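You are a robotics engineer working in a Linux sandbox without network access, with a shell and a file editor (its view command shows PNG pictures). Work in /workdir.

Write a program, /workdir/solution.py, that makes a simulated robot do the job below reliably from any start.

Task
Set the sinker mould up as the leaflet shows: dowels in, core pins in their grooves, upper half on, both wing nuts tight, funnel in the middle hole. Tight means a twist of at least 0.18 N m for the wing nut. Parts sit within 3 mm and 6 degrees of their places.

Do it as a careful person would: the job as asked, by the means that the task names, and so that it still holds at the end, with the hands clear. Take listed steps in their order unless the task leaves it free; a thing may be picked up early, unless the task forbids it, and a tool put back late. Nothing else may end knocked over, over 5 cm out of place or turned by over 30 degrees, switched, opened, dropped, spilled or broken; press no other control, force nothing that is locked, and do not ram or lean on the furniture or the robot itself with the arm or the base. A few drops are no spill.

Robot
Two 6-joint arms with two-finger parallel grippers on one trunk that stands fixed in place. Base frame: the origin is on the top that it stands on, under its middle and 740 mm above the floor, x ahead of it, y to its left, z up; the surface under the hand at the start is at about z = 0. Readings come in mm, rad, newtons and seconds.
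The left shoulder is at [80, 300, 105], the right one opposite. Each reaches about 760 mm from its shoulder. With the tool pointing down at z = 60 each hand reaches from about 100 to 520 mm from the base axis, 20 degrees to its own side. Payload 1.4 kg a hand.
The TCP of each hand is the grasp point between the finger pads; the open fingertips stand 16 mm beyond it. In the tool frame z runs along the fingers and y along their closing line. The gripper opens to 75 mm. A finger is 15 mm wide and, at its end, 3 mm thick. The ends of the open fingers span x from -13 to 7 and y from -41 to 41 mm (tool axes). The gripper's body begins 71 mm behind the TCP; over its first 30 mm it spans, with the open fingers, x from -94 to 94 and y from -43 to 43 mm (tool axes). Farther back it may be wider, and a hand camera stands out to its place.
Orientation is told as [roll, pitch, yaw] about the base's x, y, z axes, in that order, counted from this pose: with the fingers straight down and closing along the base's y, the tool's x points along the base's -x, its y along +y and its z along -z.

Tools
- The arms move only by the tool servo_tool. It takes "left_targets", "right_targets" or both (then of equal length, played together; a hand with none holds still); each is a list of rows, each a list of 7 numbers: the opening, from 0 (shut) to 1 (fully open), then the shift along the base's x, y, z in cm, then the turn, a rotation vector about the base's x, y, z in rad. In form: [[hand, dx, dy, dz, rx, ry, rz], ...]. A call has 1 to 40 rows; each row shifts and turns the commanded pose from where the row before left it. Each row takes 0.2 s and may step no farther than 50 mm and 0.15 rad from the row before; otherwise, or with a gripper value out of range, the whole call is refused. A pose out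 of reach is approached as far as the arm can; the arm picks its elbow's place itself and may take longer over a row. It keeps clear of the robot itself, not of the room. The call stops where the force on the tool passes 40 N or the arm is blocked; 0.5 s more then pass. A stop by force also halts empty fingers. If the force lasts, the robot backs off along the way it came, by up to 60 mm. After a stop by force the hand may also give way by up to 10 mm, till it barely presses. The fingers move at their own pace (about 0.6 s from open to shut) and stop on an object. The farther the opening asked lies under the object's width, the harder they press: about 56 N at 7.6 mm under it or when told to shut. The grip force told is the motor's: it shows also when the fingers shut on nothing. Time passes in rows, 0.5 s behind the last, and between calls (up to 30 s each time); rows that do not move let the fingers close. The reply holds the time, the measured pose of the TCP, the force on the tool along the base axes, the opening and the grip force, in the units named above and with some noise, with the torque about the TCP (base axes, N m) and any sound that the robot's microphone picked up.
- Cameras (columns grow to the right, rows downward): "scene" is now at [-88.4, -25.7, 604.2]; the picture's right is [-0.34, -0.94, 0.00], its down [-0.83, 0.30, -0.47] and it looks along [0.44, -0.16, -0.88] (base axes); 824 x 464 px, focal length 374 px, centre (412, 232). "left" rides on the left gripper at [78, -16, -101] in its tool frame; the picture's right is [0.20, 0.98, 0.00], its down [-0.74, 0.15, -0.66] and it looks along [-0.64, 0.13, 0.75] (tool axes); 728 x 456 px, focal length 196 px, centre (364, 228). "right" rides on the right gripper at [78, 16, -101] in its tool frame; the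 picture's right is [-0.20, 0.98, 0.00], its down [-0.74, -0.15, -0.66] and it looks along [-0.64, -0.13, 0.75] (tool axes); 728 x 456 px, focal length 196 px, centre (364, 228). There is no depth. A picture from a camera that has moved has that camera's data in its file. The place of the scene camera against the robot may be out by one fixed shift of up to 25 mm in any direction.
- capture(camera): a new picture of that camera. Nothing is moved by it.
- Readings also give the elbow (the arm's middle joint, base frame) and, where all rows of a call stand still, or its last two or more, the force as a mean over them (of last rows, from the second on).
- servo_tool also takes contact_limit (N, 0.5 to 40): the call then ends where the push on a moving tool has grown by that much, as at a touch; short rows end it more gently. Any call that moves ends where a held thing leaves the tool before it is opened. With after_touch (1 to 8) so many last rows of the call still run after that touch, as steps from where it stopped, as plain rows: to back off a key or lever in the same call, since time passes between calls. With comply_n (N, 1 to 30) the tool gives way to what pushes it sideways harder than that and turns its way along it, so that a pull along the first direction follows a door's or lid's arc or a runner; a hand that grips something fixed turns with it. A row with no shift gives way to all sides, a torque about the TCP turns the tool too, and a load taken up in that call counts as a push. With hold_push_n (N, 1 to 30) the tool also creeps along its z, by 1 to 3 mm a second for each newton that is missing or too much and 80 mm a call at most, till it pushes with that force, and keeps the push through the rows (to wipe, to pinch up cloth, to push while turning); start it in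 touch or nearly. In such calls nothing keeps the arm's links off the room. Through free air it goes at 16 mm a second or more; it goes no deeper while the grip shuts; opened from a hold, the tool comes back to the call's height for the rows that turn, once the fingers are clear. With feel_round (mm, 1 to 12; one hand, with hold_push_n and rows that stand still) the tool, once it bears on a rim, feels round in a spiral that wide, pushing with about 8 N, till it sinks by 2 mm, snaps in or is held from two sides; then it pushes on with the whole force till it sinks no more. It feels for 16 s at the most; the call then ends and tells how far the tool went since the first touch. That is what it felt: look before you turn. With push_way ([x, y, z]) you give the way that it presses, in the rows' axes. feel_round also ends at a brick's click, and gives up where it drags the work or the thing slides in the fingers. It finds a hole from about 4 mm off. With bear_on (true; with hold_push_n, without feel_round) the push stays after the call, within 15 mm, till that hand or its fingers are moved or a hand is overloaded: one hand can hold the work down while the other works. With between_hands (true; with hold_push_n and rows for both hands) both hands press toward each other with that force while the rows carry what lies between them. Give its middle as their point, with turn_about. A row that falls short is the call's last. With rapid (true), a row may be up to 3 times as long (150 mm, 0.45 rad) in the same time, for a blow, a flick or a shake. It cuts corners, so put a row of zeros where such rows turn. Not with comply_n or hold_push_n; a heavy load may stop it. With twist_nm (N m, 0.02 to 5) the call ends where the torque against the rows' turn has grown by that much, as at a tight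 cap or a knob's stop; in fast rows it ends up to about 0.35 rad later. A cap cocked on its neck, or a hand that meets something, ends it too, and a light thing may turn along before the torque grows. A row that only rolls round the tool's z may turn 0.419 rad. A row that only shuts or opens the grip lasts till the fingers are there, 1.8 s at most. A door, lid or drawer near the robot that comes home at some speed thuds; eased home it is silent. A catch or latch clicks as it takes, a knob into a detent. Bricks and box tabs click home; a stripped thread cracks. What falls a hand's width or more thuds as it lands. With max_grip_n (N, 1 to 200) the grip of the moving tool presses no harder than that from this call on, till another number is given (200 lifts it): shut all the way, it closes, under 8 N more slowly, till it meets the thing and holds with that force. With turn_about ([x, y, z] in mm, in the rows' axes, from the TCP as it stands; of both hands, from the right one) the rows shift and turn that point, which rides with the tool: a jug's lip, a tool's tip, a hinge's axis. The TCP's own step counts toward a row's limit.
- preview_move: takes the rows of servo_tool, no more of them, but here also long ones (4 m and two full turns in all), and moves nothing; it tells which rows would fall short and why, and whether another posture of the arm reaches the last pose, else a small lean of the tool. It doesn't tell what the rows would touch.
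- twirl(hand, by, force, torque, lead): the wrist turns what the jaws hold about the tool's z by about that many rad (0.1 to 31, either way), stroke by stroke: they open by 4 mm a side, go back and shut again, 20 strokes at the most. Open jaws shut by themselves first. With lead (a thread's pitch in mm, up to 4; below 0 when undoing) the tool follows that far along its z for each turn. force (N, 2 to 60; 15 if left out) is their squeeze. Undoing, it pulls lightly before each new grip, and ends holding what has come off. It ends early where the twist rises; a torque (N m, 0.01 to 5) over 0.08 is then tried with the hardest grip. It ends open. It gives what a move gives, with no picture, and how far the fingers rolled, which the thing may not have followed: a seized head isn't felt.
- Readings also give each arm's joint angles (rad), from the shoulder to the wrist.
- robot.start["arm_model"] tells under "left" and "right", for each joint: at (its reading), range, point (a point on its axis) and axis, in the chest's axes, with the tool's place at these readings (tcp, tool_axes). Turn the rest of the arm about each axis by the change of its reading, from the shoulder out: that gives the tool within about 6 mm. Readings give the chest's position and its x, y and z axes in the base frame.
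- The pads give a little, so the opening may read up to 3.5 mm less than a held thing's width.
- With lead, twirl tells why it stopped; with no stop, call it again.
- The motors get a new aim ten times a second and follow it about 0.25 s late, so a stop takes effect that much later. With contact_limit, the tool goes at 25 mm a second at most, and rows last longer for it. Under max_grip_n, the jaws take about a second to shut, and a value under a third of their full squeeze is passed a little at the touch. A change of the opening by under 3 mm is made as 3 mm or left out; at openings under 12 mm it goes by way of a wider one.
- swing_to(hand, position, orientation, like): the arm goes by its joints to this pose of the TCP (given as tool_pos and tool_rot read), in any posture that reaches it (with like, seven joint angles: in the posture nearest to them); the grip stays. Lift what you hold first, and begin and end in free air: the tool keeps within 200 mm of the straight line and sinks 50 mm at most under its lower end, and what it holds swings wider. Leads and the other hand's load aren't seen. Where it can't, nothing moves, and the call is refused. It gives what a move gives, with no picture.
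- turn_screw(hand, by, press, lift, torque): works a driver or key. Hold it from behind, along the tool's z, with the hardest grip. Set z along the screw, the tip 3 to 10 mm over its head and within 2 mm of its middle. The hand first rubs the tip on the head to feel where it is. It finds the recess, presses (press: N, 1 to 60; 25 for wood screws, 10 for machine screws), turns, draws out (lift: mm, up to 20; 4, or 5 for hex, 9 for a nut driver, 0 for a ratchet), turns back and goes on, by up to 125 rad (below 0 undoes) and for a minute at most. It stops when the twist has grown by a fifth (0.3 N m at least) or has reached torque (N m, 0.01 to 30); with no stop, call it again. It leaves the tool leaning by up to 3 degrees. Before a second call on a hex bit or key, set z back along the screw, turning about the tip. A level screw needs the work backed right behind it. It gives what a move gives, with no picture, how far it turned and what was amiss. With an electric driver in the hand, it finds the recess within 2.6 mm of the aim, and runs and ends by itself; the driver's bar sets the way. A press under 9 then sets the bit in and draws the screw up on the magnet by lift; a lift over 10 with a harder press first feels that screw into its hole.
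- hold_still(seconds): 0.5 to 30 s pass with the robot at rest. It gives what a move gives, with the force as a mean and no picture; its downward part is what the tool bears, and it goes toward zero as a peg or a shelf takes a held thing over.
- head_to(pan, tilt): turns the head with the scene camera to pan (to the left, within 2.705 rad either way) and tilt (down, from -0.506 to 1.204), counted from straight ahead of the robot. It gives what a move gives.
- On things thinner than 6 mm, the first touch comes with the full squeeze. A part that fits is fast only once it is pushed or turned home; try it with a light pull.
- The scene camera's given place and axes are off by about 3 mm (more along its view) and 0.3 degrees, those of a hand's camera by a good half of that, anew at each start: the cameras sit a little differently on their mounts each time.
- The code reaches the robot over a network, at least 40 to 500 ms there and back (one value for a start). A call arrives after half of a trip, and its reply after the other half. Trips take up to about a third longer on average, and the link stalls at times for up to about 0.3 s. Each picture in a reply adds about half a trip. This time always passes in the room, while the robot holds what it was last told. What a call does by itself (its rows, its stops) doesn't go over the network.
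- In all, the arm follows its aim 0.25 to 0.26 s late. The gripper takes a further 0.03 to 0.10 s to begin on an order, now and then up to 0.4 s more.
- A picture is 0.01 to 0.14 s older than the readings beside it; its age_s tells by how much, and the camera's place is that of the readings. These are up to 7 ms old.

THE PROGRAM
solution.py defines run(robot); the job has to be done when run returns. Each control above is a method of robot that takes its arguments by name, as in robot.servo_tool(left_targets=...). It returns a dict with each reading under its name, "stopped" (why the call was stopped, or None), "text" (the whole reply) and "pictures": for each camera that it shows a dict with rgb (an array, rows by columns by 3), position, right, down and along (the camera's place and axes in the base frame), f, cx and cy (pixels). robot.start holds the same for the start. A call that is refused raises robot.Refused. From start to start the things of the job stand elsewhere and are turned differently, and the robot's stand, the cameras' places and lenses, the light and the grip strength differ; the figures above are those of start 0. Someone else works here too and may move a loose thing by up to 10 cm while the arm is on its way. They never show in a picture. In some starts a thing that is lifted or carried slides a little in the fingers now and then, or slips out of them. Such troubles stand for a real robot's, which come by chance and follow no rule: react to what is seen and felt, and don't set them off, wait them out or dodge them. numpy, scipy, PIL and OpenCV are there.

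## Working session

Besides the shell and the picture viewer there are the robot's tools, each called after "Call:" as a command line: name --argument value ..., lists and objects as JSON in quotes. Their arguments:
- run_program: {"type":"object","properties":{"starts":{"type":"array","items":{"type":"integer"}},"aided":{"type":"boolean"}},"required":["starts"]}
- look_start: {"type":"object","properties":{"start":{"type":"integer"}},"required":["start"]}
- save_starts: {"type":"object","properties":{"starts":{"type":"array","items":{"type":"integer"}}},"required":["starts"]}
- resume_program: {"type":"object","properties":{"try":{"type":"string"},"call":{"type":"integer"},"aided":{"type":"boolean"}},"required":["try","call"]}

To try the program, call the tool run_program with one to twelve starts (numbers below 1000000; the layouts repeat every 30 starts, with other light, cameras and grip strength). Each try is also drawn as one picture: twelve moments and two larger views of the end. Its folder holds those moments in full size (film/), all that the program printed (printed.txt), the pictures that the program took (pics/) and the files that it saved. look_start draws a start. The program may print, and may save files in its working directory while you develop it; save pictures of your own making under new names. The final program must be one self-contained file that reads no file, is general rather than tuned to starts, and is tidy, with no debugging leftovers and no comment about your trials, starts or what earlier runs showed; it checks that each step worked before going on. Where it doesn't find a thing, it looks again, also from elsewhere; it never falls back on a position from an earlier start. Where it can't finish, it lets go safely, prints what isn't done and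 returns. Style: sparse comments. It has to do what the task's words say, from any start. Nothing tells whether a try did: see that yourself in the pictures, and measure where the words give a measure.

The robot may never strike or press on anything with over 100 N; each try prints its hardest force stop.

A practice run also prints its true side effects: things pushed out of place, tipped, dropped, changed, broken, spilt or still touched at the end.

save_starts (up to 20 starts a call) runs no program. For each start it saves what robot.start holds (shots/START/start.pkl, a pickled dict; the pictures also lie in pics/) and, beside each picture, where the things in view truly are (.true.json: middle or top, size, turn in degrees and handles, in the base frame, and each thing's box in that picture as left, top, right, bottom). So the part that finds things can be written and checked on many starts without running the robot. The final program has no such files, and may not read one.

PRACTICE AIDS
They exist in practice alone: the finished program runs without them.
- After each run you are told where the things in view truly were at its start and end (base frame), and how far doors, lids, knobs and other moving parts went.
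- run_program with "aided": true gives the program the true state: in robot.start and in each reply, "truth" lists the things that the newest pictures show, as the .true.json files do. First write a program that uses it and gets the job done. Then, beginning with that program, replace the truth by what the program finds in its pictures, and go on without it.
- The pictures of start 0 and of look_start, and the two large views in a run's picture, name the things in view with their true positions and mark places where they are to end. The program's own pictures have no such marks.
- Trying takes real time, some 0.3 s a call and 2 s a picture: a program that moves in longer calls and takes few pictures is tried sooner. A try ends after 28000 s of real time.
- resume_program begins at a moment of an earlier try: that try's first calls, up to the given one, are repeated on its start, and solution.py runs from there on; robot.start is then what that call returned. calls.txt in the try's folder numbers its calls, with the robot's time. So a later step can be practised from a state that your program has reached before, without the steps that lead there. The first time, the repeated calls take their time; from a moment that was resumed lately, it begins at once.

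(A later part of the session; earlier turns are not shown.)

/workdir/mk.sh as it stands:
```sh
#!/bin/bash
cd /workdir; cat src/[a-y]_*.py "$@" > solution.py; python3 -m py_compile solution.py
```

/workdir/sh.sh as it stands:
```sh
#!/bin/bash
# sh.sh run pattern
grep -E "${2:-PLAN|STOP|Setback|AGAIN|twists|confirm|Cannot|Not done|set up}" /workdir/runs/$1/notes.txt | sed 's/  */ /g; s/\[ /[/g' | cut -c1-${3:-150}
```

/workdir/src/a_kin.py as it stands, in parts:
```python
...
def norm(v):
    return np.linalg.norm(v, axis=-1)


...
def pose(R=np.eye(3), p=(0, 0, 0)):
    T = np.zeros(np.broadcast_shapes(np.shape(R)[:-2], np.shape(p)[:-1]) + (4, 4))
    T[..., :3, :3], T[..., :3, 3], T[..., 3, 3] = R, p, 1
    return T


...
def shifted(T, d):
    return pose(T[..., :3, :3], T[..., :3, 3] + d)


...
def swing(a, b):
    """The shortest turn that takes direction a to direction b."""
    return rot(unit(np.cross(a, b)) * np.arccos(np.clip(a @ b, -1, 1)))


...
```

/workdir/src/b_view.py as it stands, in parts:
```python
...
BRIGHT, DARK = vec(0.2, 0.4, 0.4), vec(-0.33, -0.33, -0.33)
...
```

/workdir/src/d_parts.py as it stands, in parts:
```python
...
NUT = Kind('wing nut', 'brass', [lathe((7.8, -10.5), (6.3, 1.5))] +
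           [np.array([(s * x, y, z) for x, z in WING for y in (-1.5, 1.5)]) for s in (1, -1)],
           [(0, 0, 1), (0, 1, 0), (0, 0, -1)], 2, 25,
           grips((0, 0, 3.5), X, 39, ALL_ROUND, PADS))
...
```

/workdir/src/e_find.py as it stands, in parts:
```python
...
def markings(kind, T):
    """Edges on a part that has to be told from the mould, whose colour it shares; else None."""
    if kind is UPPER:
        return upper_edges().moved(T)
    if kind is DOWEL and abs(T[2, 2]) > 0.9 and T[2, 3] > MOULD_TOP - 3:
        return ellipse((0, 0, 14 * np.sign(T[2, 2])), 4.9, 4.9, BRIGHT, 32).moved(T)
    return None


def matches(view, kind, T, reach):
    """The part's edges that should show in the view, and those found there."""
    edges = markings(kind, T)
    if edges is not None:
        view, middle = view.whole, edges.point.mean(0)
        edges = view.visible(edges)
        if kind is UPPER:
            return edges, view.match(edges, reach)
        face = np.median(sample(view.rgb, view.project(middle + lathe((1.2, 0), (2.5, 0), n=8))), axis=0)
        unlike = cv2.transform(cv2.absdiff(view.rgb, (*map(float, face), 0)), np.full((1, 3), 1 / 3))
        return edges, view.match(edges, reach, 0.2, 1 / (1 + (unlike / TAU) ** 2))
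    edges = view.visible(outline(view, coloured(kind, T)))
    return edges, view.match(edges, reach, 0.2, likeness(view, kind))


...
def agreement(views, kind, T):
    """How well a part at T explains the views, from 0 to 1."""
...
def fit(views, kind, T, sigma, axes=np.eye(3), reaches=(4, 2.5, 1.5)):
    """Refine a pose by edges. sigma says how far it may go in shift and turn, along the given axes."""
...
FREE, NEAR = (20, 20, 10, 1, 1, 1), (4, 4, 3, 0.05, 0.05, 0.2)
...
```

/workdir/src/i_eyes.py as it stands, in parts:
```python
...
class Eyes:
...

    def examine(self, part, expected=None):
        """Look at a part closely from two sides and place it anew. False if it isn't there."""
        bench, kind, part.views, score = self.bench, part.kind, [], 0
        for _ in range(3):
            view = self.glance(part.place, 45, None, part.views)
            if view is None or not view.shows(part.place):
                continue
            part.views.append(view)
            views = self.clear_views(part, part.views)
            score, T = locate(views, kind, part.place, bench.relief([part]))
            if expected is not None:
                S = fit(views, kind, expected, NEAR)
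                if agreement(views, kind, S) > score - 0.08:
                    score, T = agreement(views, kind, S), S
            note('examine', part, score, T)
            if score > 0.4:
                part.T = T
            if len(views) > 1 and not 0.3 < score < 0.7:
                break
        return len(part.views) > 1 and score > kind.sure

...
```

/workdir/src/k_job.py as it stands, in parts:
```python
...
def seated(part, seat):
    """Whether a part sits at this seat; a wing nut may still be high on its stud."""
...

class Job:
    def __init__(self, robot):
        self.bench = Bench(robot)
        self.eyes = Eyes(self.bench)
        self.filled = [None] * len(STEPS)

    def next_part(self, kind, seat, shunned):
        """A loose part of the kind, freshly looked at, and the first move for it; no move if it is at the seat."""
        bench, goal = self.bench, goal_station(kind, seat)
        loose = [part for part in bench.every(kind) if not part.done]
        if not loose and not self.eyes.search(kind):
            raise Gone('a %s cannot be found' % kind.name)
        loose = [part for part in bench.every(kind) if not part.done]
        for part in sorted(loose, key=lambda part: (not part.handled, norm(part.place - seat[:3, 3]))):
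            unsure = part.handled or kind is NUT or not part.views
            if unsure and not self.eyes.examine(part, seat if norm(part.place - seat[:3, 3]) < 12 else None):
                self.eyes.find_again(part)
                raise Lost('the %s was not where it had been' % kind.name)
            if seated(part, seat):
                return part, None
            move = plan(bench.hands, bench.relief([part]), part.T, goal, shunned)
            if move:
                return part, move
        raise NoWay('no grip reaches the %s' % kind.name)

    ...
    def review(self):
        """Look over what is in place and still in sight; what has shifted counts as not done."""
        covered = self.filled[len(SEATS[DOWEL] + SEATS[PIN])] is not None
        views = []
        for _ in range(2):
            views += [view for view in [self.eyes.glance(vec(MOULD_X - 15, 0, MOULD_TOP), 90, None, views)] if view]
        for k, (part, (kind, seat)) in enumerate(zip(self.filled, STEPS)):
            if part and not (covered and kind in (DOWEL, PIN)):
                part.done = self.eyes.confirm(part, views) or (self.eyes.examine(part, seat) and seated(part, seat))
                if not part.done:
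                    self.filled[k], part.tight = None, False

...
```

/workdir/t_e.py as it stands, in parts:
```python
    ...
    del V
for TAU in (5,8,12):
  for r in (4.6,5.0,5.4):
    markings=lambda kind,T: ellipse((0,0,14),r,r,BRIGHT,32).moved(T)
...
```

```bash
cd /workdir && sed -i 's/for TAU in (5,8,12):/for TAU in (10,16,24):/; s/for r in (4.6,5.0,5.4):/for r in (4.2,4.4,4.6):/' t_e.py && python3 t_e.py
```

```text
10 4.2 yes [0.61 0.73 0.82] high [0.43 0.93] no [0.29 0.49] [ 0.04 -0.1   0.17] [0.24 0.21 0.35] 20 16
10 4.4 yes [0.61 0.79 0.87] high [0.38 0.93] no [0.33 0.49] [ 0.11 -0.1  -0.  ] [0.24 0.2  0.35] 20 16
10 4.6 yes [0.64 0.75 0.86] high [0.39 0.67] no [0.33 0.49] [ 0.15 -0.08 -0.23] [0.23 0.21 0.49] 20 16
16 4.2 yes [0.51 0.68 0.75] high [0.38 0.87] no [0.26 0.54] [ 0.   -0.09  0.21] [0.21 0.19 0.31] 20 16
16 4.4 yes [0.54 0.75 0.83] high [0.36 0.91] no [0.25 0.41] [ 0.09 -0.11  0.04] [0.23 0.22 0.37] 20 16
16 4.6 yes [0.57 0.73 0.86] high [0.38 0.81] no [0.25 0.42] [ 0.14 -0.07 -0.15] [0.22 0.2  0.45] 20 16
24 4.2 yes [0.41 0.51 0.68] high [0.29 0.74] no [0.25 0.48] [-0.06 -0.09  0.19] [0.23 0.24 0.49] 20 16
24 4.4 yes [0.48 0.59 0.77] high [0.3  0.84] no [0.25 0.48] [ 0.05 -0.11  0.03] [0.24 0.26 0.55] 20 16
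24 4.6 yes [0.48 0.62 0.81] high [0.36 0.84] no [0.25 0.41] [ 0.1  -0.09 -0.13] [0.22 0.23 0.55] 20 16
```

```bash
cd /workdir && python3 - <<'EOF'
p='src/e_find.py'; s=open(p).read()
s=s.replace("4.9, 4.9, BRIGHT, 32)","4.4, 4.4, BRIGHT, 32)").replace("(unlike / TAU)","(unlike / 10)")
open(p,'w').write(s)
p='src/i_eyes.py'; s=open(p).read()
s=s.replace("def examine(self, part, expected=None):","def examine(self, part, likely=()):")
s=s.replace('''            if expected is not None:
                S = fit(views, kind, expected, NEAR)
                if agreement(views, kind, S) > score - 0.08:
                    score, T = agreement(views, kind, S), S
''','''            lead = 0.08
            for S in likely:
                S = fit(views, kind, S, NEAR)
                if agreement(views, kind, S) > score - lead:
                    score, T, lead = agreement(views, kind, S), S, -0.03
''')
open(p,'w').write(s)
p='src/k_job.py'; s=open(p).read()
s=s.replace('''class Job:
''','''def near_seat(part, seat):
    """The poses that a part near its seat is likely to have."""
    if norm((part.place - seat[:3, 3])[:2]) > 10:
        return []
    if part.kind is NUT:
        seat = pose(swing(part.T[:3, 2], Z) @ part.T[:3, :3], seat[:3, 3])
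    return [shifted(seat, z * Z) for z in (0, 5, 10)]


class Job:
''')
s=s.replace('''            if unsure and not self.eyes.examine(part, seat if norm(part.place - seat[:3, 3]) < 12 else None):
''','''            likely = near_seat(part, seat)
            if unsure and not (self.eyes.examine(part, likely) or likely and self.eyes.examine(part, likely)):
''')
s=s.replace("(self.eyes.examine(part, seat) and seated(part, seat))","(self.eyes.examine(part, near_seat(part, seat)) and seated(part, seat))")
open(p,'w').write(s)
EOF
./mk.sh dev_common.py
```

```text
(no output)
```

Call:
run_program --starts '[0,2]' --aided true

```text
start 0: the program ran to its end; ended at 2671 s after 1587 calls; force stops 0; side effects: none; picture: runs/023_start0/film.png
truly, at the start (base frame, mm): core pin middle [267.0, 210.0, 28.0], turned -90.0 degrees; core pin middle [267.0, 160.0, 28.0], turned -90.0 degrees; core pin middle [382.0, 210.0, 28.0], turned -90.0 degrees; core pin middle [382.0, 160.0, 28.0], turned -90.0 degrees; steel dowel middle [355.0, -141.0, 28.0], turned 32.0 degrees; steel dowel middle [220.0, -281.0, 6.0], turned 180.0 degrees; upper mould half middle [405.0, 0.0, 30.0], turned -90.0 degrees; pouring funnel middle [306.0, -172.0, 33.0], turned 29.0 degrees; wing nut middle [357.0, -291.0, 8.0], turned -91.0 degrees; wing nut middle [299.0, -241.0, 22.0], turned -115.0 degrees; casting board middle [340.0, 0.0, 14.0], turned -90.0 degrees; sinker mould middle [266.0, 0.0, 49.0], turned -90.0 degrees; mould leaflet middle [622.0, -29.0, 133.0], turned -88.0 degrees
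truly, at the end (base frame, mm): core pin middle [257.0, 17.0, 52.0], turned -90.0 degrees; core pin middle [256.0, -49.0, 52.0], turned -90.0 degrees; core pin middle [257.0, 50.0, 52.0], turned -89.0 degrees; core pin middle [259.0, -16.0, 52.0], turned -90.0 degrees; upper mould half middle [281.0, 1.0, 61.0], turned -90.0 degrees; pouring funnel middle [306.0, -172.0, 33.0], turned 29.0 degrees; wing nut middle [357.0, -291.0, 8.0], turned -91.0 degrees; wing nut middle [280.0, -85.0, 81.0], turned 132.0 degrees
#635 Setback: the core pin was not where it had been.
#901 Setback: the core pin was not where it had been.
#1027 Setback: the core pin was not where it had been.
#1372 Setback: the wing nut is not on its stud.
#1583 Setback: a wing nut cannot be found.
#1583 Cannot go on: a wing nut cannot be found.
#1587 Not done: wing nut, wing nut, funnel.

start 2: the program ran to its end; ended at 899 s after 457 calls; force stops 0; side effects: none; picture: runs/023_start2/film.png
truly, at the start (base frame, mm): core pin middle [267.0, 210.0, 28.0], turned -90.0 degrees; core pin middle [267.0, 160.0, 28.0], turned -90.0 degrees; core pin middle [382.0, 210.0, 28.0], turned -90.0 degrees; core pin middle [382.0, 160.0, 28.0], turned -90.0 degrees; steel dowel middle [468.0, -141.0, 28.0], turned 94.0 degrees; steel dowel middle [437.0, -138.0, 28.0], turned 53.0 degrees; upper mould half middle [405.0, 0.0, 30.0], turned -90.0 degrees; pouring funnel middle [301.0, -241.0, 33.0], turned -50.0 degrees; wing nut middle [169.0, -120.0, 7.0], turned -139.0 degrees; wing nut middle [480.0, -196.0, 22.0], turned -8.0 degrees; casting board middle [340.0, 0.0, 14.0], turned -90.0 degrees; sinker mould middle [266.0, 0.0, 49.0], turned -90.0 degrees; mould leaflet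 middle [628.0, 27.0, 133.0], turned -89.0 degrees
truly, at the end (base frame, mm): core pin middle [268.0, 210.0, 28.0], turned -90.0 degrees; core pin middle [256.0, -50.0, 52.0], turned -90.0 degrees; core pin middle [383.0, 210.0, 28.0], turned -90.0 degrees; core pin middle [383.0, 160.0, 28.0], turned -90.0 degrees; steel dowel middle [264.0, 68.0, 54.0], turned 79.0 degrees; steel dowel middle [296.0, -68.0, 54.0], turned 17.0 degrees; upper mould half middle [405.0, 0.0, 30.0], turned -90.0 degrees; pouring funnel middle [301.0, -241.0, 33.0], turned -50.0 degrees; wing nut middle [169.0, -120.0, 7.0], turned -139.0 degrees; wing nut middle [478.0, -196.0, 22.0], turned -8.0 degrees
#179 Setback: the core pin was not where it had been.
#453 Setback: a core pin cannot be found.
#453 Cannot go on: a core pin cannot be found.
#457 Not done: core pin, core pin, core pin, upper half, wing nut, wing nut, funnel.
```

```bash
cd /workdir; for s in 0 2; do ./sh.sh 023_start$s; done
```

```text
PLAN dowel 4.7 right 12 15,-142,41 y119 p7 r0 -> -44,-68,70 y45 p7 r0 True
PLAN dowel 19.8 right 14.0 -118,-283,20 y-90 p0 r0 -> -188,-48,23 y45 p0 r0 False
PLAN dowel 18.2 right 30.0 -190,-52,17 y-30 p0 r0 -> -189,-48,21 y72 p0 r0 False
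PLAN dowel 18.2 right 30.0 -190,-46,17 y74 p0 r0 -> -186,-50,21 y-9 p0 r0 False
PLAN dowel 19.6 left 30.0 -194,-50,18 y0 p0 r0 -> -186,-49,21 y-167 p0 r0 False
PLAN dowel 19.8 left 30.0 -206,-52,18 y-59 p0 r0 -> 79,236,35 y89 p0 r0 False
PLAN dowel 18.2 left 30.0 79,243,32 y-105 p0 r0 -> 80,241,35 y-91 p0 r0 False
PLAN dowel 18.4 left 30.0 77,247,34 y-75 p0 r0 -> 82,243,37 y-120 p0 r0 False
PLAN dowel 18.4 left 30.0 84,245,31 y-120 p0 r0 -> 83,247,35 y-117 p0 r0 False
PLAN dowel 18.7 left 30.0 83,241,31 y45 p0 r0 -> 80,243,35 y86 p0 r0 False
PLAN dowel 19.7 left 30.0 79,238,31 y89 p0 r0 -> -191,-50,21 y3 p0 r0 False
PLAN dowel 18.3 left 30.0 -191,-51,18 y-15 p0 r0 -> -190,-50,21 y-106 p0 r0 False
PLAN dowel 18.2 right 30.0 -191,-55,17 y75 p0 r0 -> -189,-53,21 y103 p0 r0 False
PLAN dowel 18.5 left 14.0 -190,-49,19 y29 p0 r0 -> -189,-50,23 y-135 p0 r0 False
PLAN dowel 18.0 right 12 -194,-66,15 y46 p44 r0 -> 67,-259,41 y-105 p-45 r0 False
PLAN dowel 8.0 right 12 71,-252,43 y88 p15 r0 -> -77,66,72 y45 p14 r0 True
Setback: the core pin was not where it had been.
PLAN core pin 8.1 left 14 -96,162,34 y-2 p1 r-20 -> -107,-49,60 y0 p10 r0 True
Setback: the core pin was not where it had been.
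PLAN core pin 11.3 left 40.0 17,156,42 y-90 p0 r0 -> -42,338,33 y-85 p0 r0 False
PLAN core pin 5.9 left 14 -38,341,18 y4 p-3 r0 -> -106,-16,63 y0 p0 r0 True
Setback: the core pin was not where it had been.
PLAN core pin 7.5 left 14 -95,209,35 y-2 p3 r3 -> -107,16,60 y0 p10 r0 True
PLAN core pin 11.8 left 40.0 17,210,43 y90 p0 r0 -> -20,362,33 y-3 p0 r0 False
PLAN core pin 6.3 left 14 -16,361,18 y-90 p6 r0 -> -108,49,62 y0 p10 r0 True
#1125 confirm dowel 0.86 [-44.1 -67.9 53.5] t3 | err [-0.1 0.1 -0.5] t0 [-0.2 -0. -0.2]
#1125 confirm dowel 0.55 [-76.3 67.8 53.9] t0 | err [-0.3 -0.2 -0.1] t180 [-0.3 -0.5 -0.2]
#1125 confirm core pin 0.70 [-83.7 -50. 51.7] t92 | err [0.3 0. -0.3] t90 [-0.3 -0.2 -0.3]
#1125 confirm core pin 0.69 [-80.7 -16.3 52. ] t91 | err [0.3 -0.3 0. ] t90 [-0.2 0.2 0.1]
#1125 confirm core pin 0.69 [-82.6 16.7 52.2] t90 | err [-0.6 0.7 0.2] t90 [-0.5 0.4 -0.2]
#1125 confirm core pin 0.68 [-83.4 50. 51.8] t91 | err [-0.4 1. -0.2] t90 [-0.2 0.1 -0.1]
PLAN upper half 6.2 left 56 65,1,45 y-89 p7 r0 -> -60,1,74 y-89 p7 r0 True
PLAN wing nut 12.9 right 39 -49,-239,30 y-27 p37 r0 -> 70,-247,35 y-89 p-42 r0 False
PLAN wing nut 5.8 right 39 69,-241,36 y73 p0 r0 -> -60,-85,105 y150 p0 r0 True
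twists [0. 0.01 0.06 0.1 0.04 0.03 0.03 0.01 0.04 0.03 0.1 0.03 0.02 0.03 0.02 0.09] 38.2 [4.6 4.7 -6. ]
twists [0.06 0.04 0.06 0.08 0.03 0.03 0.04 0.06 0. 0.09 0.04 0.03 0.06 0.06 0.06 0.07] 38.2 [4.08 3.42 -0.06]
twists [0.06 0.05 0.04 0.06 0.06 0.03 0.04 0.06 0.03 0.08 0.02 0.07 -0.04 0.04 0.05 0.04] 38.2 [3.29 2. -0.27]
 #1365 servo_tool STOP stopped in row 2 (right hand): the held thing left the tool; the commanded pose is now the measured one []
twists [0.06 0.04 0.07 0.07 0.05 0.03 0.05 0. 0.02 0.15 0.31 0.43 0.05 -0.11 0.04 0.01] 2.9 [6.42 -1.44 0.09]
Setback: the wing nut is not on its stud.
Setback: a wing nut cannot be found.
Cannot go on: a wing nut cannot be found.
Not done: wing nut, wing nut, funnel.
PLAN dowel 5.1 right 12 97,-137,41 y80 p0 r0 -> -44,-68,70 y45 p0 r0 True
PLAN dowel 8.1 right 12 126,-143,46 y57 p7 r0 -> -77,66,75 y45 p7 r0 True
Setback: the core pin was not where it had been.
PLAN core pin 7.6 left 14 -95,158,36 y-5 p0 r4 -> -107,-49,60 y0 p10 r0 True
Setback: a core pin cannot be found.
Cannot go on: a core pin cannot be found.
Not done: core pin, core pin, core pin, upper half, wing nut, wing nut, funnel.
```

```bash
cd /workdir && ./sh.sh 023_start0 . | awk '/PLAN dowel 18.0/{f=1} f' | grep -vE "lifted|brought|confirm" | sed -n '1,24p;/PLAN core pin 8.1/,+22p' | cut -c1-130; echo; ./sh.sh 023_start0 "pushed|laid l"; echo; ./sh.sh 023_start0 . | awk '/PLAN upper/{f=1} f' | grep -vE "twists|at grip|shut" | head -62 | cut -c1-120
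```

```text
PLAN dowel 18.0 right 12 -194,-66,15 y46 p44 r0 -> 67,-259,41 y-105 p-45 r0 False
#447 refresh dowel 0.40 [-185.2 -57.1 6.7] t90 | err [-0.2 -1.1 0.7] t90
#453 at grip 1.8 r [0.1 1.9 0.3 0.7 -0.3 0.1] F [-0.7 -0.8 3.9] M [-0.12 0.01 0.01] gap 17.6
#455 shut 12 r [2.4 1. 0.4 1.1 -0.5 -0.3] F [-0.9 -0.8 4. ] M [-0.17 0.03 -0.01] gap 10.1
#465 laid r [0.4 0.6 1.9 0.1 -0. 0.3] F [-0.8 -0.1 1.8] M [-0.05 0.06 0. ] gap 10.4
#466 laid dowel 0.00 [71.7 -251. 30.8] t180 | err [-0.3 -1. 2.8] t180
#470 examine dowel 0.76 [72.2 -250. 28. ] t0 | err [0.2 -0. 0. ] t180
#472 examine dowel 0.76 [72.1 -250.3 28. ] t0 | err [0.1 -0.3 -0. ] t180
PLAN dowel 8.0 right 12 71,-252,43 y88 p15 r0 -> -77,66,72 y45 p14 r0 True
#474 refresh dowel 0.72 [72.1 -250.4 27.8] t0 | err [0.1 -0.4 -0.2] t180
#479 at grip 14.9 r [0.7 -0.8 0.8 0. 0. 0. ] F [0.2 0.9 1.2] M [-0.05 0. 0.03] gap 29.5
#481 shut 12 r [0.5 -1.3 -0.4 0.1 0. 0.1] F [0.8 -0.6 0.2] M [0.01 -0.01 0.03] gap 10.4
#491 hover dowel 0.00 [-74.9 67.4 68.5] t0 | err [-0.9 -0.6 -0.5] t179 [1.1 -0.6 -0.5]
#496 hover dowel 0.00 [-76.1 67.5 68.8] t0 | err [-0.1 -0.5 -0.2] t179 [-0.1 -0.5 -0.2]
#497 sunk r [-0.5 -0.1 1. 0.2 0.1 0.1] F [1.6 2.7 0.9] M [-0.02 0.03 0.02] gap 10.4
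#498 in dowel 0.00 [-76.6 67.8 58.1] t0 | err [-0.6 -0.2 -0.9] t180
#503 examine dowel 0.59 [-76. 67.9 54.2] t0 | err [0. -0.1 0.2] t180
#505 examine dowel 0.75 [-76. 68.4 54.1] t1 | err [-0. 0.4 0.1] t180
#507 examine core pin 0.41 [-71.5 156.6 20.2] t93 | err [1.5 -3.4 -7.8] t90
#509 examine core pin 0.54 [-73.2 161.6 29.9] t85 | err [-0.2 1.6 1.9] t90
#511 examine core pin 0.55 [-73.6 156.8 21.6] t102 | err [-0.6 -3.2 -6.4] t90
#520 examine core pin 0.36 [-110.8 150.8 6.2] t93 | err [-37.8 -9.2 -21.8] t90
#522 examine core pin 0.56 [-127.6 158.1 22.8] t97 | err [-54.6 -1.9 -5.2] t90
#524 examine core pin 0.42 [-127.6 159.5 22.8] t97 | err [-54.6 -0.5 -5.2] t90
PLAN core pin 8.1 left 14 -96,162,34 y-2 p1 r-20 -> -107,-49,60 y0 p10 r0 True
#637 refresh core pin 0.68 [-72.2 158.1 23.3] t98 | err [0.8 -1.9 -4.7] t90
#642 at grip 2.1 l [0.8 0.9 -0.8 0.1 0.1 -0.1] F [1.7 0.4 3.5] M [0.16 0.06 -0.03] gap 20.5
#644 shut 14 l [1.5 0.1 -0.7 -0.1 0.2 0.2] F [-0. 0.4 0.8] M [-0.07 0.04 0. ] gap 12.6
#654 laid l [0.2 -0.2 0.4 0.3 0. 0. ] F [0.6 -1.8 2.8] M [0.09 0.04 0. ] gap 12.6
#655 laid core pin 0.00 [-83.2 -49.7 52.3] t90 | err [1.8 0.3 -4.7] t82
#656 pushed l [1.1 0.5 0.2 0.3 0.1 -0.1] F [-1.4 1.4 0.6] M [0.02 -0.02 0.04] gap 12.6
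#661 examine core pin 0.75 [-83.7 -50.9 49.8] t89 | err [0.3 -0.9 -2.2] t90
#663 examine core pin 0.76 [-83.5 -49.8 52. ] t91 | err [0.5 0.2 -0. ] t90
#666 examine core pin 0.43 [43.4 163.6 20.2] t93 | err [1.4 3.6 -7.8] t90
#668 examine core pin 0.53 [42.2 159.5 27.5] t89 | err [0.2 -0.5 -0.5] t90
#670 examine core pin 0.44 [42.4 160.9 26.6] t94 | err [0.4 0.9 -1.4] t90
#679 examine core pin 0.33 [-8.3 155.9 20.2] t93 | err [-50.3 -4.1 -7.8] t90
#681 examine core pin 0.48 [-13.5 159.2 26. ] t94 | err [-55.5 -0.8 -2. ] t90
#683 examine core pin 0.44 [-13.1 161.8 20.2] t93 | err [-55.1 1.8 -7.8] t90
#692 examine core pin 0.33 [-8.6 155.5 20.2] t93 | err [-50.6 -4.5 -7.8] t90
#694 examine core pin 0.47 [-13.8 158.7 26. ] t94 | err [-55.8 -1.3 -2. ] t90
#696 examine core pin 0.43 [-14.1 158.1 20.2] t93 | err [-56.1 -1.9 -7.8] t90
#705 examine core pin 0.42 [-9.5 162.2 20.2] t93 | err [-51.5 2.2 -7.8] t90
#707 examine core pin 0.60 [-11. 159.6 28.5] t88 | err [-53. -0.4 0.5] t90
#709 examine core pin 0.48 [-10.6 159.5 29. ] t86 | err [-52.6 -0.5 1. ] t90
#718 examine core pin 0.37 [-12.9 145. 20.2] t93 | err [-54.9 -15. -7.8] t90
#720 examine core pin 0.54 [-11.1 158.4 31.2] t84 | err [-53.1 -1.6 3.2] t90

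#177 laid l [0. -0.6 1.1 -0.3 -0. 0.2] F [-0.1 -0.2 1.2] M [-0.01 -0.01 -0.02] gap 10.4
#205 laid l [-0.3 0.5 -0.6 -0.2 -0.4 -0.1] F [0.5 -0.6 1.1] M [0.03 0.02 0.03] gap 27.7
#235 laid l [-0.9 -0.5 0.6 0.1 -0.4 -0.3] F [-0.1 0.4 0.4] M [0.02 0. -0.02] gap 27.0
#261 laid l [-0.2 -0.4 -1.1 0.1 0.1 -0.3] F [-1.1 -0.2 0.5] M [0.01 0.03 0.01] gap 27.4
#287 laid l [0.4 0.2 -1.4 0. -0.1 -0. ] F [0.3 -0.5 1. ] M [0.04 0.05 0.04] gap 27.7
#317 laid l [-0.4 0.1 -2.4 -0.1 -0.2 -0. ] F [-0. -0.1 0.6] M [0.02 0.01 0. ] gap 26.6
#347 laid l [0.9 -0.7 -0.3 -0.3 -0.1 0.3] F [-1.1 1.1 0.1] M [0.04 0.01 0. ] gap 27.0
#375 laid l [0.1 -0.9 1. -0.1 -0.1 0.1] F [-0.2 0.5 0.4] M [0.01 0.01 0.01] gap 27.4
#437 laid l [-0.8 0.6 1.4 -0.4 -0.1 -0. ] F [-0. -0.8 0.9] M [0.02 0. 0.01] gap 10.4
#654 laid l [0.2 -0.2 0.4 0.3 0. 0. ] F [0.6 -1.8 2.8] M [0.09 0.04 0. ] gap 12.6
#656 pushed l [1.1 0.5 0.2 0.3 0.1 -0.1] F [-1.4 1.4 0.6] M [0.02 -0.02 0.04] gap 12.6
#920 laid l [2. 0.4 0.9 -0.1 -0.1 -0.1] F [0.6 -0.3 1.1] M [0. 0. 0.02] gap 32.8
#952 laid l [-0.8 1.7 -0.9 0.1 0.1 0. ] F [0.3 -1. 0.6] M [0.02 0. -0.01] gap 12.2
#954 pushed l [2.7 0.4 0.5 -0.4 0. -0.2] F [-1.3 1.1 -0. ] M [-0.02 0.02 0.01] gap 12.2
#1046 laid l [0.8 -0.5 0.3 -0.3 -0.2 0.1] F [0.4 -1.4 2.6] M [0.02 0.04 0.02] gap 12.6
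#1048 pushed l [0.8 -0.5 0.5 -0.4 -0.1 -0.4] F [-1.6 1.4 0.4] M [0. 0. 0.02] gap 12.6
#1085 laid l [-1.2 -0.8 -0.4 0.1 -0.1 0.1] F [0.4 0.3 0.7] M [0. 0.03 0.01] gap 32.8
#1113 laid l [0.2 -0.3 0.8 -0.3 -0.3 -0.1] F [0.4 0.1 1. ] M [-0.01 0.05 -0.02] gap 12.6
#1115 pushed l [1.8 -0.2 0.6 -0.3 -0.3 0.1] F [-1.2 0.7 0. ] M [0.05 -0.01 0.07] gap 12.6

PLAN upper half 6.2 left 56 65,1,45 y-89 p7 r0 -> -60,1,74 y-89 p7 r0 True
#1131 refresh upper half 0.97 [65. -0.1 30.5] t0 | err [0. -0.1 0.5] t0
#1141 lifted upper half 0.00 [65. 0.3 57.9] t1 | err [-0. 0.3 -0.1] t1 [0.26 0. 12.88]
#1143 brought upper half 0.00 [-63.4 -1.9 106.7] t1 | err [0.6 0.1 0.7] t1
#1152 hover upper half 0.00 [-60.4 -1.2 94.9] t0 | err [0.6 -0.2 -0.1] t0 [-0.4 -1.2 -1.1]
#1157 hover upper half 0.00 [-59.8 0.5 97.8] t0 | err [0.2 0.5 -0.2] t1 [0.2 0.5 1.8]
#1158 sunk l [0.1 1. 23.7 -0.1 -0.1 -0.2] F [1. -2. -4.] M [0.03 0.03 0.04] gap 55.8
#1160 in upper half 0.00 [-59.5 0.8 61.9] t1 | err [-0.5 -0.2 -0.1] t1
#1164 examine upper half 0.90 [-59.2 0.4 61.8] t0 | err [-0.2 -0.6 0.8] t0
#1166 examine upper half 0.88 [-59.3 0.5 61.6] t0 | err [-0.3 -0.5 0.6] t0
#1169 examine wing nut 0.88 [-41.9 -243.2 21.8] t90 | err [0.1 -0.2 -0.2] t90
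#1171 examine wing nut 0.87 [-41.8 -243. 21.7] t90 | err [0.2 -0. -0.3] t90
PLAN wing nut 12.9 right 39 -49,-239,30 y-27 p37 r0 -> 70,-247,35 y-89 p-42 r0 False
#1173 refresh wing nut 0.56 [-41.6 -243. 20.9] t90 | err [0.4 -0. -1.1] t90
#1184 lifted wing nut 0.00 [-44.9 -242.1 35.2] t89 | err [-1.9 0.9 0.2] t90 [1.18 -0. 10.9 ]
#1186 brought wing nut 0.00 [72.4 -238.9 44.5] t11 | err [0.4 0.1 2.5] t11
#1191 laid r [-0.8 0.6 2.3 0.3 -0.2 -0. ] F [-0.2 -0.6 2.8] M [-0.02 -0.01 -0.02] gap 37.4
#1192 laid wing nut 0.00 [69.4 -239.5 28. ] t10 | err [0.4 -0.5 2. ] t10
#1196 examine wing nut 0.77 [69.3 -242.2 24.5] t0 | err [0.3 -0.2 -0.5] t0
#1198 examine wing nut 0.82 [69.4 -241.8 25.9] t1 | err [0.4 0.2 0.9] t0
PLAN wing nut 5.8 right 39 69,-241,36 y73 p0 r0 -> -60,-85,105 y150 p0 r0 True
#1200 refresh wing nut 0.89 [69.3 -241.8 26. ] t1 | err [0.3 0.2 1. ] t0
#1210 lifted wing nut 0.00 [68.9 -241.7 40.7] t1 | err [-0.1 -0.7 0.7] t1 [0.85 -0. 6.97]
#1212 brought wing nut 0.00 [-60.5 -86.8 113.4] t1 | err [0.5 -0.8 1.4] t2
#1221 hover wing nut 0.00 [-60.8 -85.3 98.6] t0 | err [0.2 -0.3 1.6] t2 [-0.8 -0.3 1.1]
#1222 sunk r [-0.7 -0.1 5.1 -0.1 -0.3 0.4] F [0.9 2.5 6. ] M [-0.03 0.13 -0.03] gap 38.2
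#1223 in wing nut 0.00 [-60.3 -85.4 90.8] t0 | err [0.7 -0.4 1.8] t4
#1224 turned r [-58.9 -85.2 96.4] F [4.5 2.5 4.3] M [-0.14 0.18 0.08] gap 38.2
#1228 examine wing nut 0.74 [-56.3 -90.1 78.9] t3 | err [3.7 -5.1 -9.1] t0
#1230 examine wing nut 0.44 [-60.3 -85.2 86.3] t3 | err [-0.3 -0.2 -1.7] t0
#1232 examine wing nut 0.60 [-60.7 -85.7 86.3] t4 | err [-0.7 -0.7 -1.7] t0
#1235 refresh wing nut 0.63 [-61.2 -85.1 86.4] t6 | err [-1.2 -0.1 -1.6] t0
#1238 stroke wing nut 0.79 [-61.1 -85. 86.9] t6 | err [-1.1 0. -1.1] t0 -1.5
#1259 stroke wing nut 0.67 [-60.2 -85. 86.8] t0 | err [-0.2 -0. -0.2] t0 2.2
#1265 stroke wing nut 0.73 [-60.1 -84.9 86.6] t0 | err [-0.1 0.1 -0.4] t0 -1.1
#1271 stroke wing nut 0.77 [-59.9 -84.8 85.7] t0 | err [0.1 0.2 -0.3] t0 1.9
#1277 stroke wing nut 0.73 [-60. -84.9 85. ] t0 | err [-0. 0.1 0. ] t0 0.5
#1283 stroke wing nut 0.69 [-59.9 -84.8 84.6] t0 | err [0.1 0.2 -0.4] t0 1.5
#1289 stroke wing nut 0.71 [-60. -84.8 84. ] t0 | err [0. 0.2 -0. ] t0 -1.5
#1295 stroke wing nut 0.62 [-60.1 -85. 83.5] t0 | err [-0.1 0. 0.5] t0 1.5
#1301 stroke wing nut 0.63 [-60. -84.9 82.2] t0 | err [0. 0.1 -0.8] t0 -0.9
#1307 stroke wing nut 0.64 [-59.9 -84.9 81.5] t0 | err [0.1 0.1 -0.5] t0 -0.8
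#1328 stroke wing nut 0.62 [-60. -84.9 81.3] t0 | err [-0. 0.1 -0.7] t0 2.9
#1349 stroke wing nut 0.67 [-60. -84.9 80.9] t0 | err [0. 0.1 -0.1] t0 -0.3
 #1365 servo_tool STOP stopped in row 2 (right hand): the held thing left the tool; the commanded pose is now the measur
#1370 stroke wing nut 0.00 [-60. -85. 80.6] t0 | err [-0. 0. -0.4] t0 0.1
Setback: the wing nut is not on its stud.
#1374 examine wing nut 0.00 [-60. -85. 80.5] t0 | err [0. 0. -0.5] t0
#1376 examine wing nut 0.02 [-60.5 -84.2 80.4] t0 | err [-0.5 0.8 -0.6] t0
#1378 examine wing nut 0.40 [-68.3 -85.7 94.5] t0 | err [-8.3 -0.7 13.5] t0
#1380 examine wing nut 0.15 [-58.6 -83. 81.2] t1 | err [1.4 2. 0.2] t0
#1389 examine wing nut 0.29 [-65.5 -83.8 94.5] t0 | err [-5.5 1.2 13.5] t0
#1391 examine wing nut 0.20 [-61.5 -82.9 83.4] t166 | err [-1.5 2.1 2.4] t0
#1400 examine wing nut 0.25 [-61.1 -82.5 94.5] t0 | err [-1.1 2.5 13.5] t0
#1402 examine wing nut 0.11 [-59.1 -87.2 83.6] t2 | err [0.9 -2.2 2.6] t0
#1411 examine wing nut 0.00 [-58.6 -85.1 81.5] t0 | err [1.4 -0.1 0.5] t0
#1413 examine wing nut 0.25 [-59.5 -82.9 85.4] t169 | err [0.5 2.1 4.4] t0
#1424 examine wing nut 0.00 [-47.3 -89.8 84.1] t2 | err [12.7 -4.8 3.1] t0
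#1426 examine wing nut 0.21 [-56.8 -89.2 83.1] t164 | err [3.2 -4.2 2.1] t0
#1428 examine wing nut 0.00 [1.9 -32. 23.7] t52 | err [61.9 53. -57.3] t0
#1430 examine wing nut 0.00 [1.9 -32. 23.7] t52 | err [61.9 53. -57.3] t0
#1441 examine wing nut 0.00 [-58.3 -87. 83. ] t4 | err [1.7 -2. 2. ] t0
```

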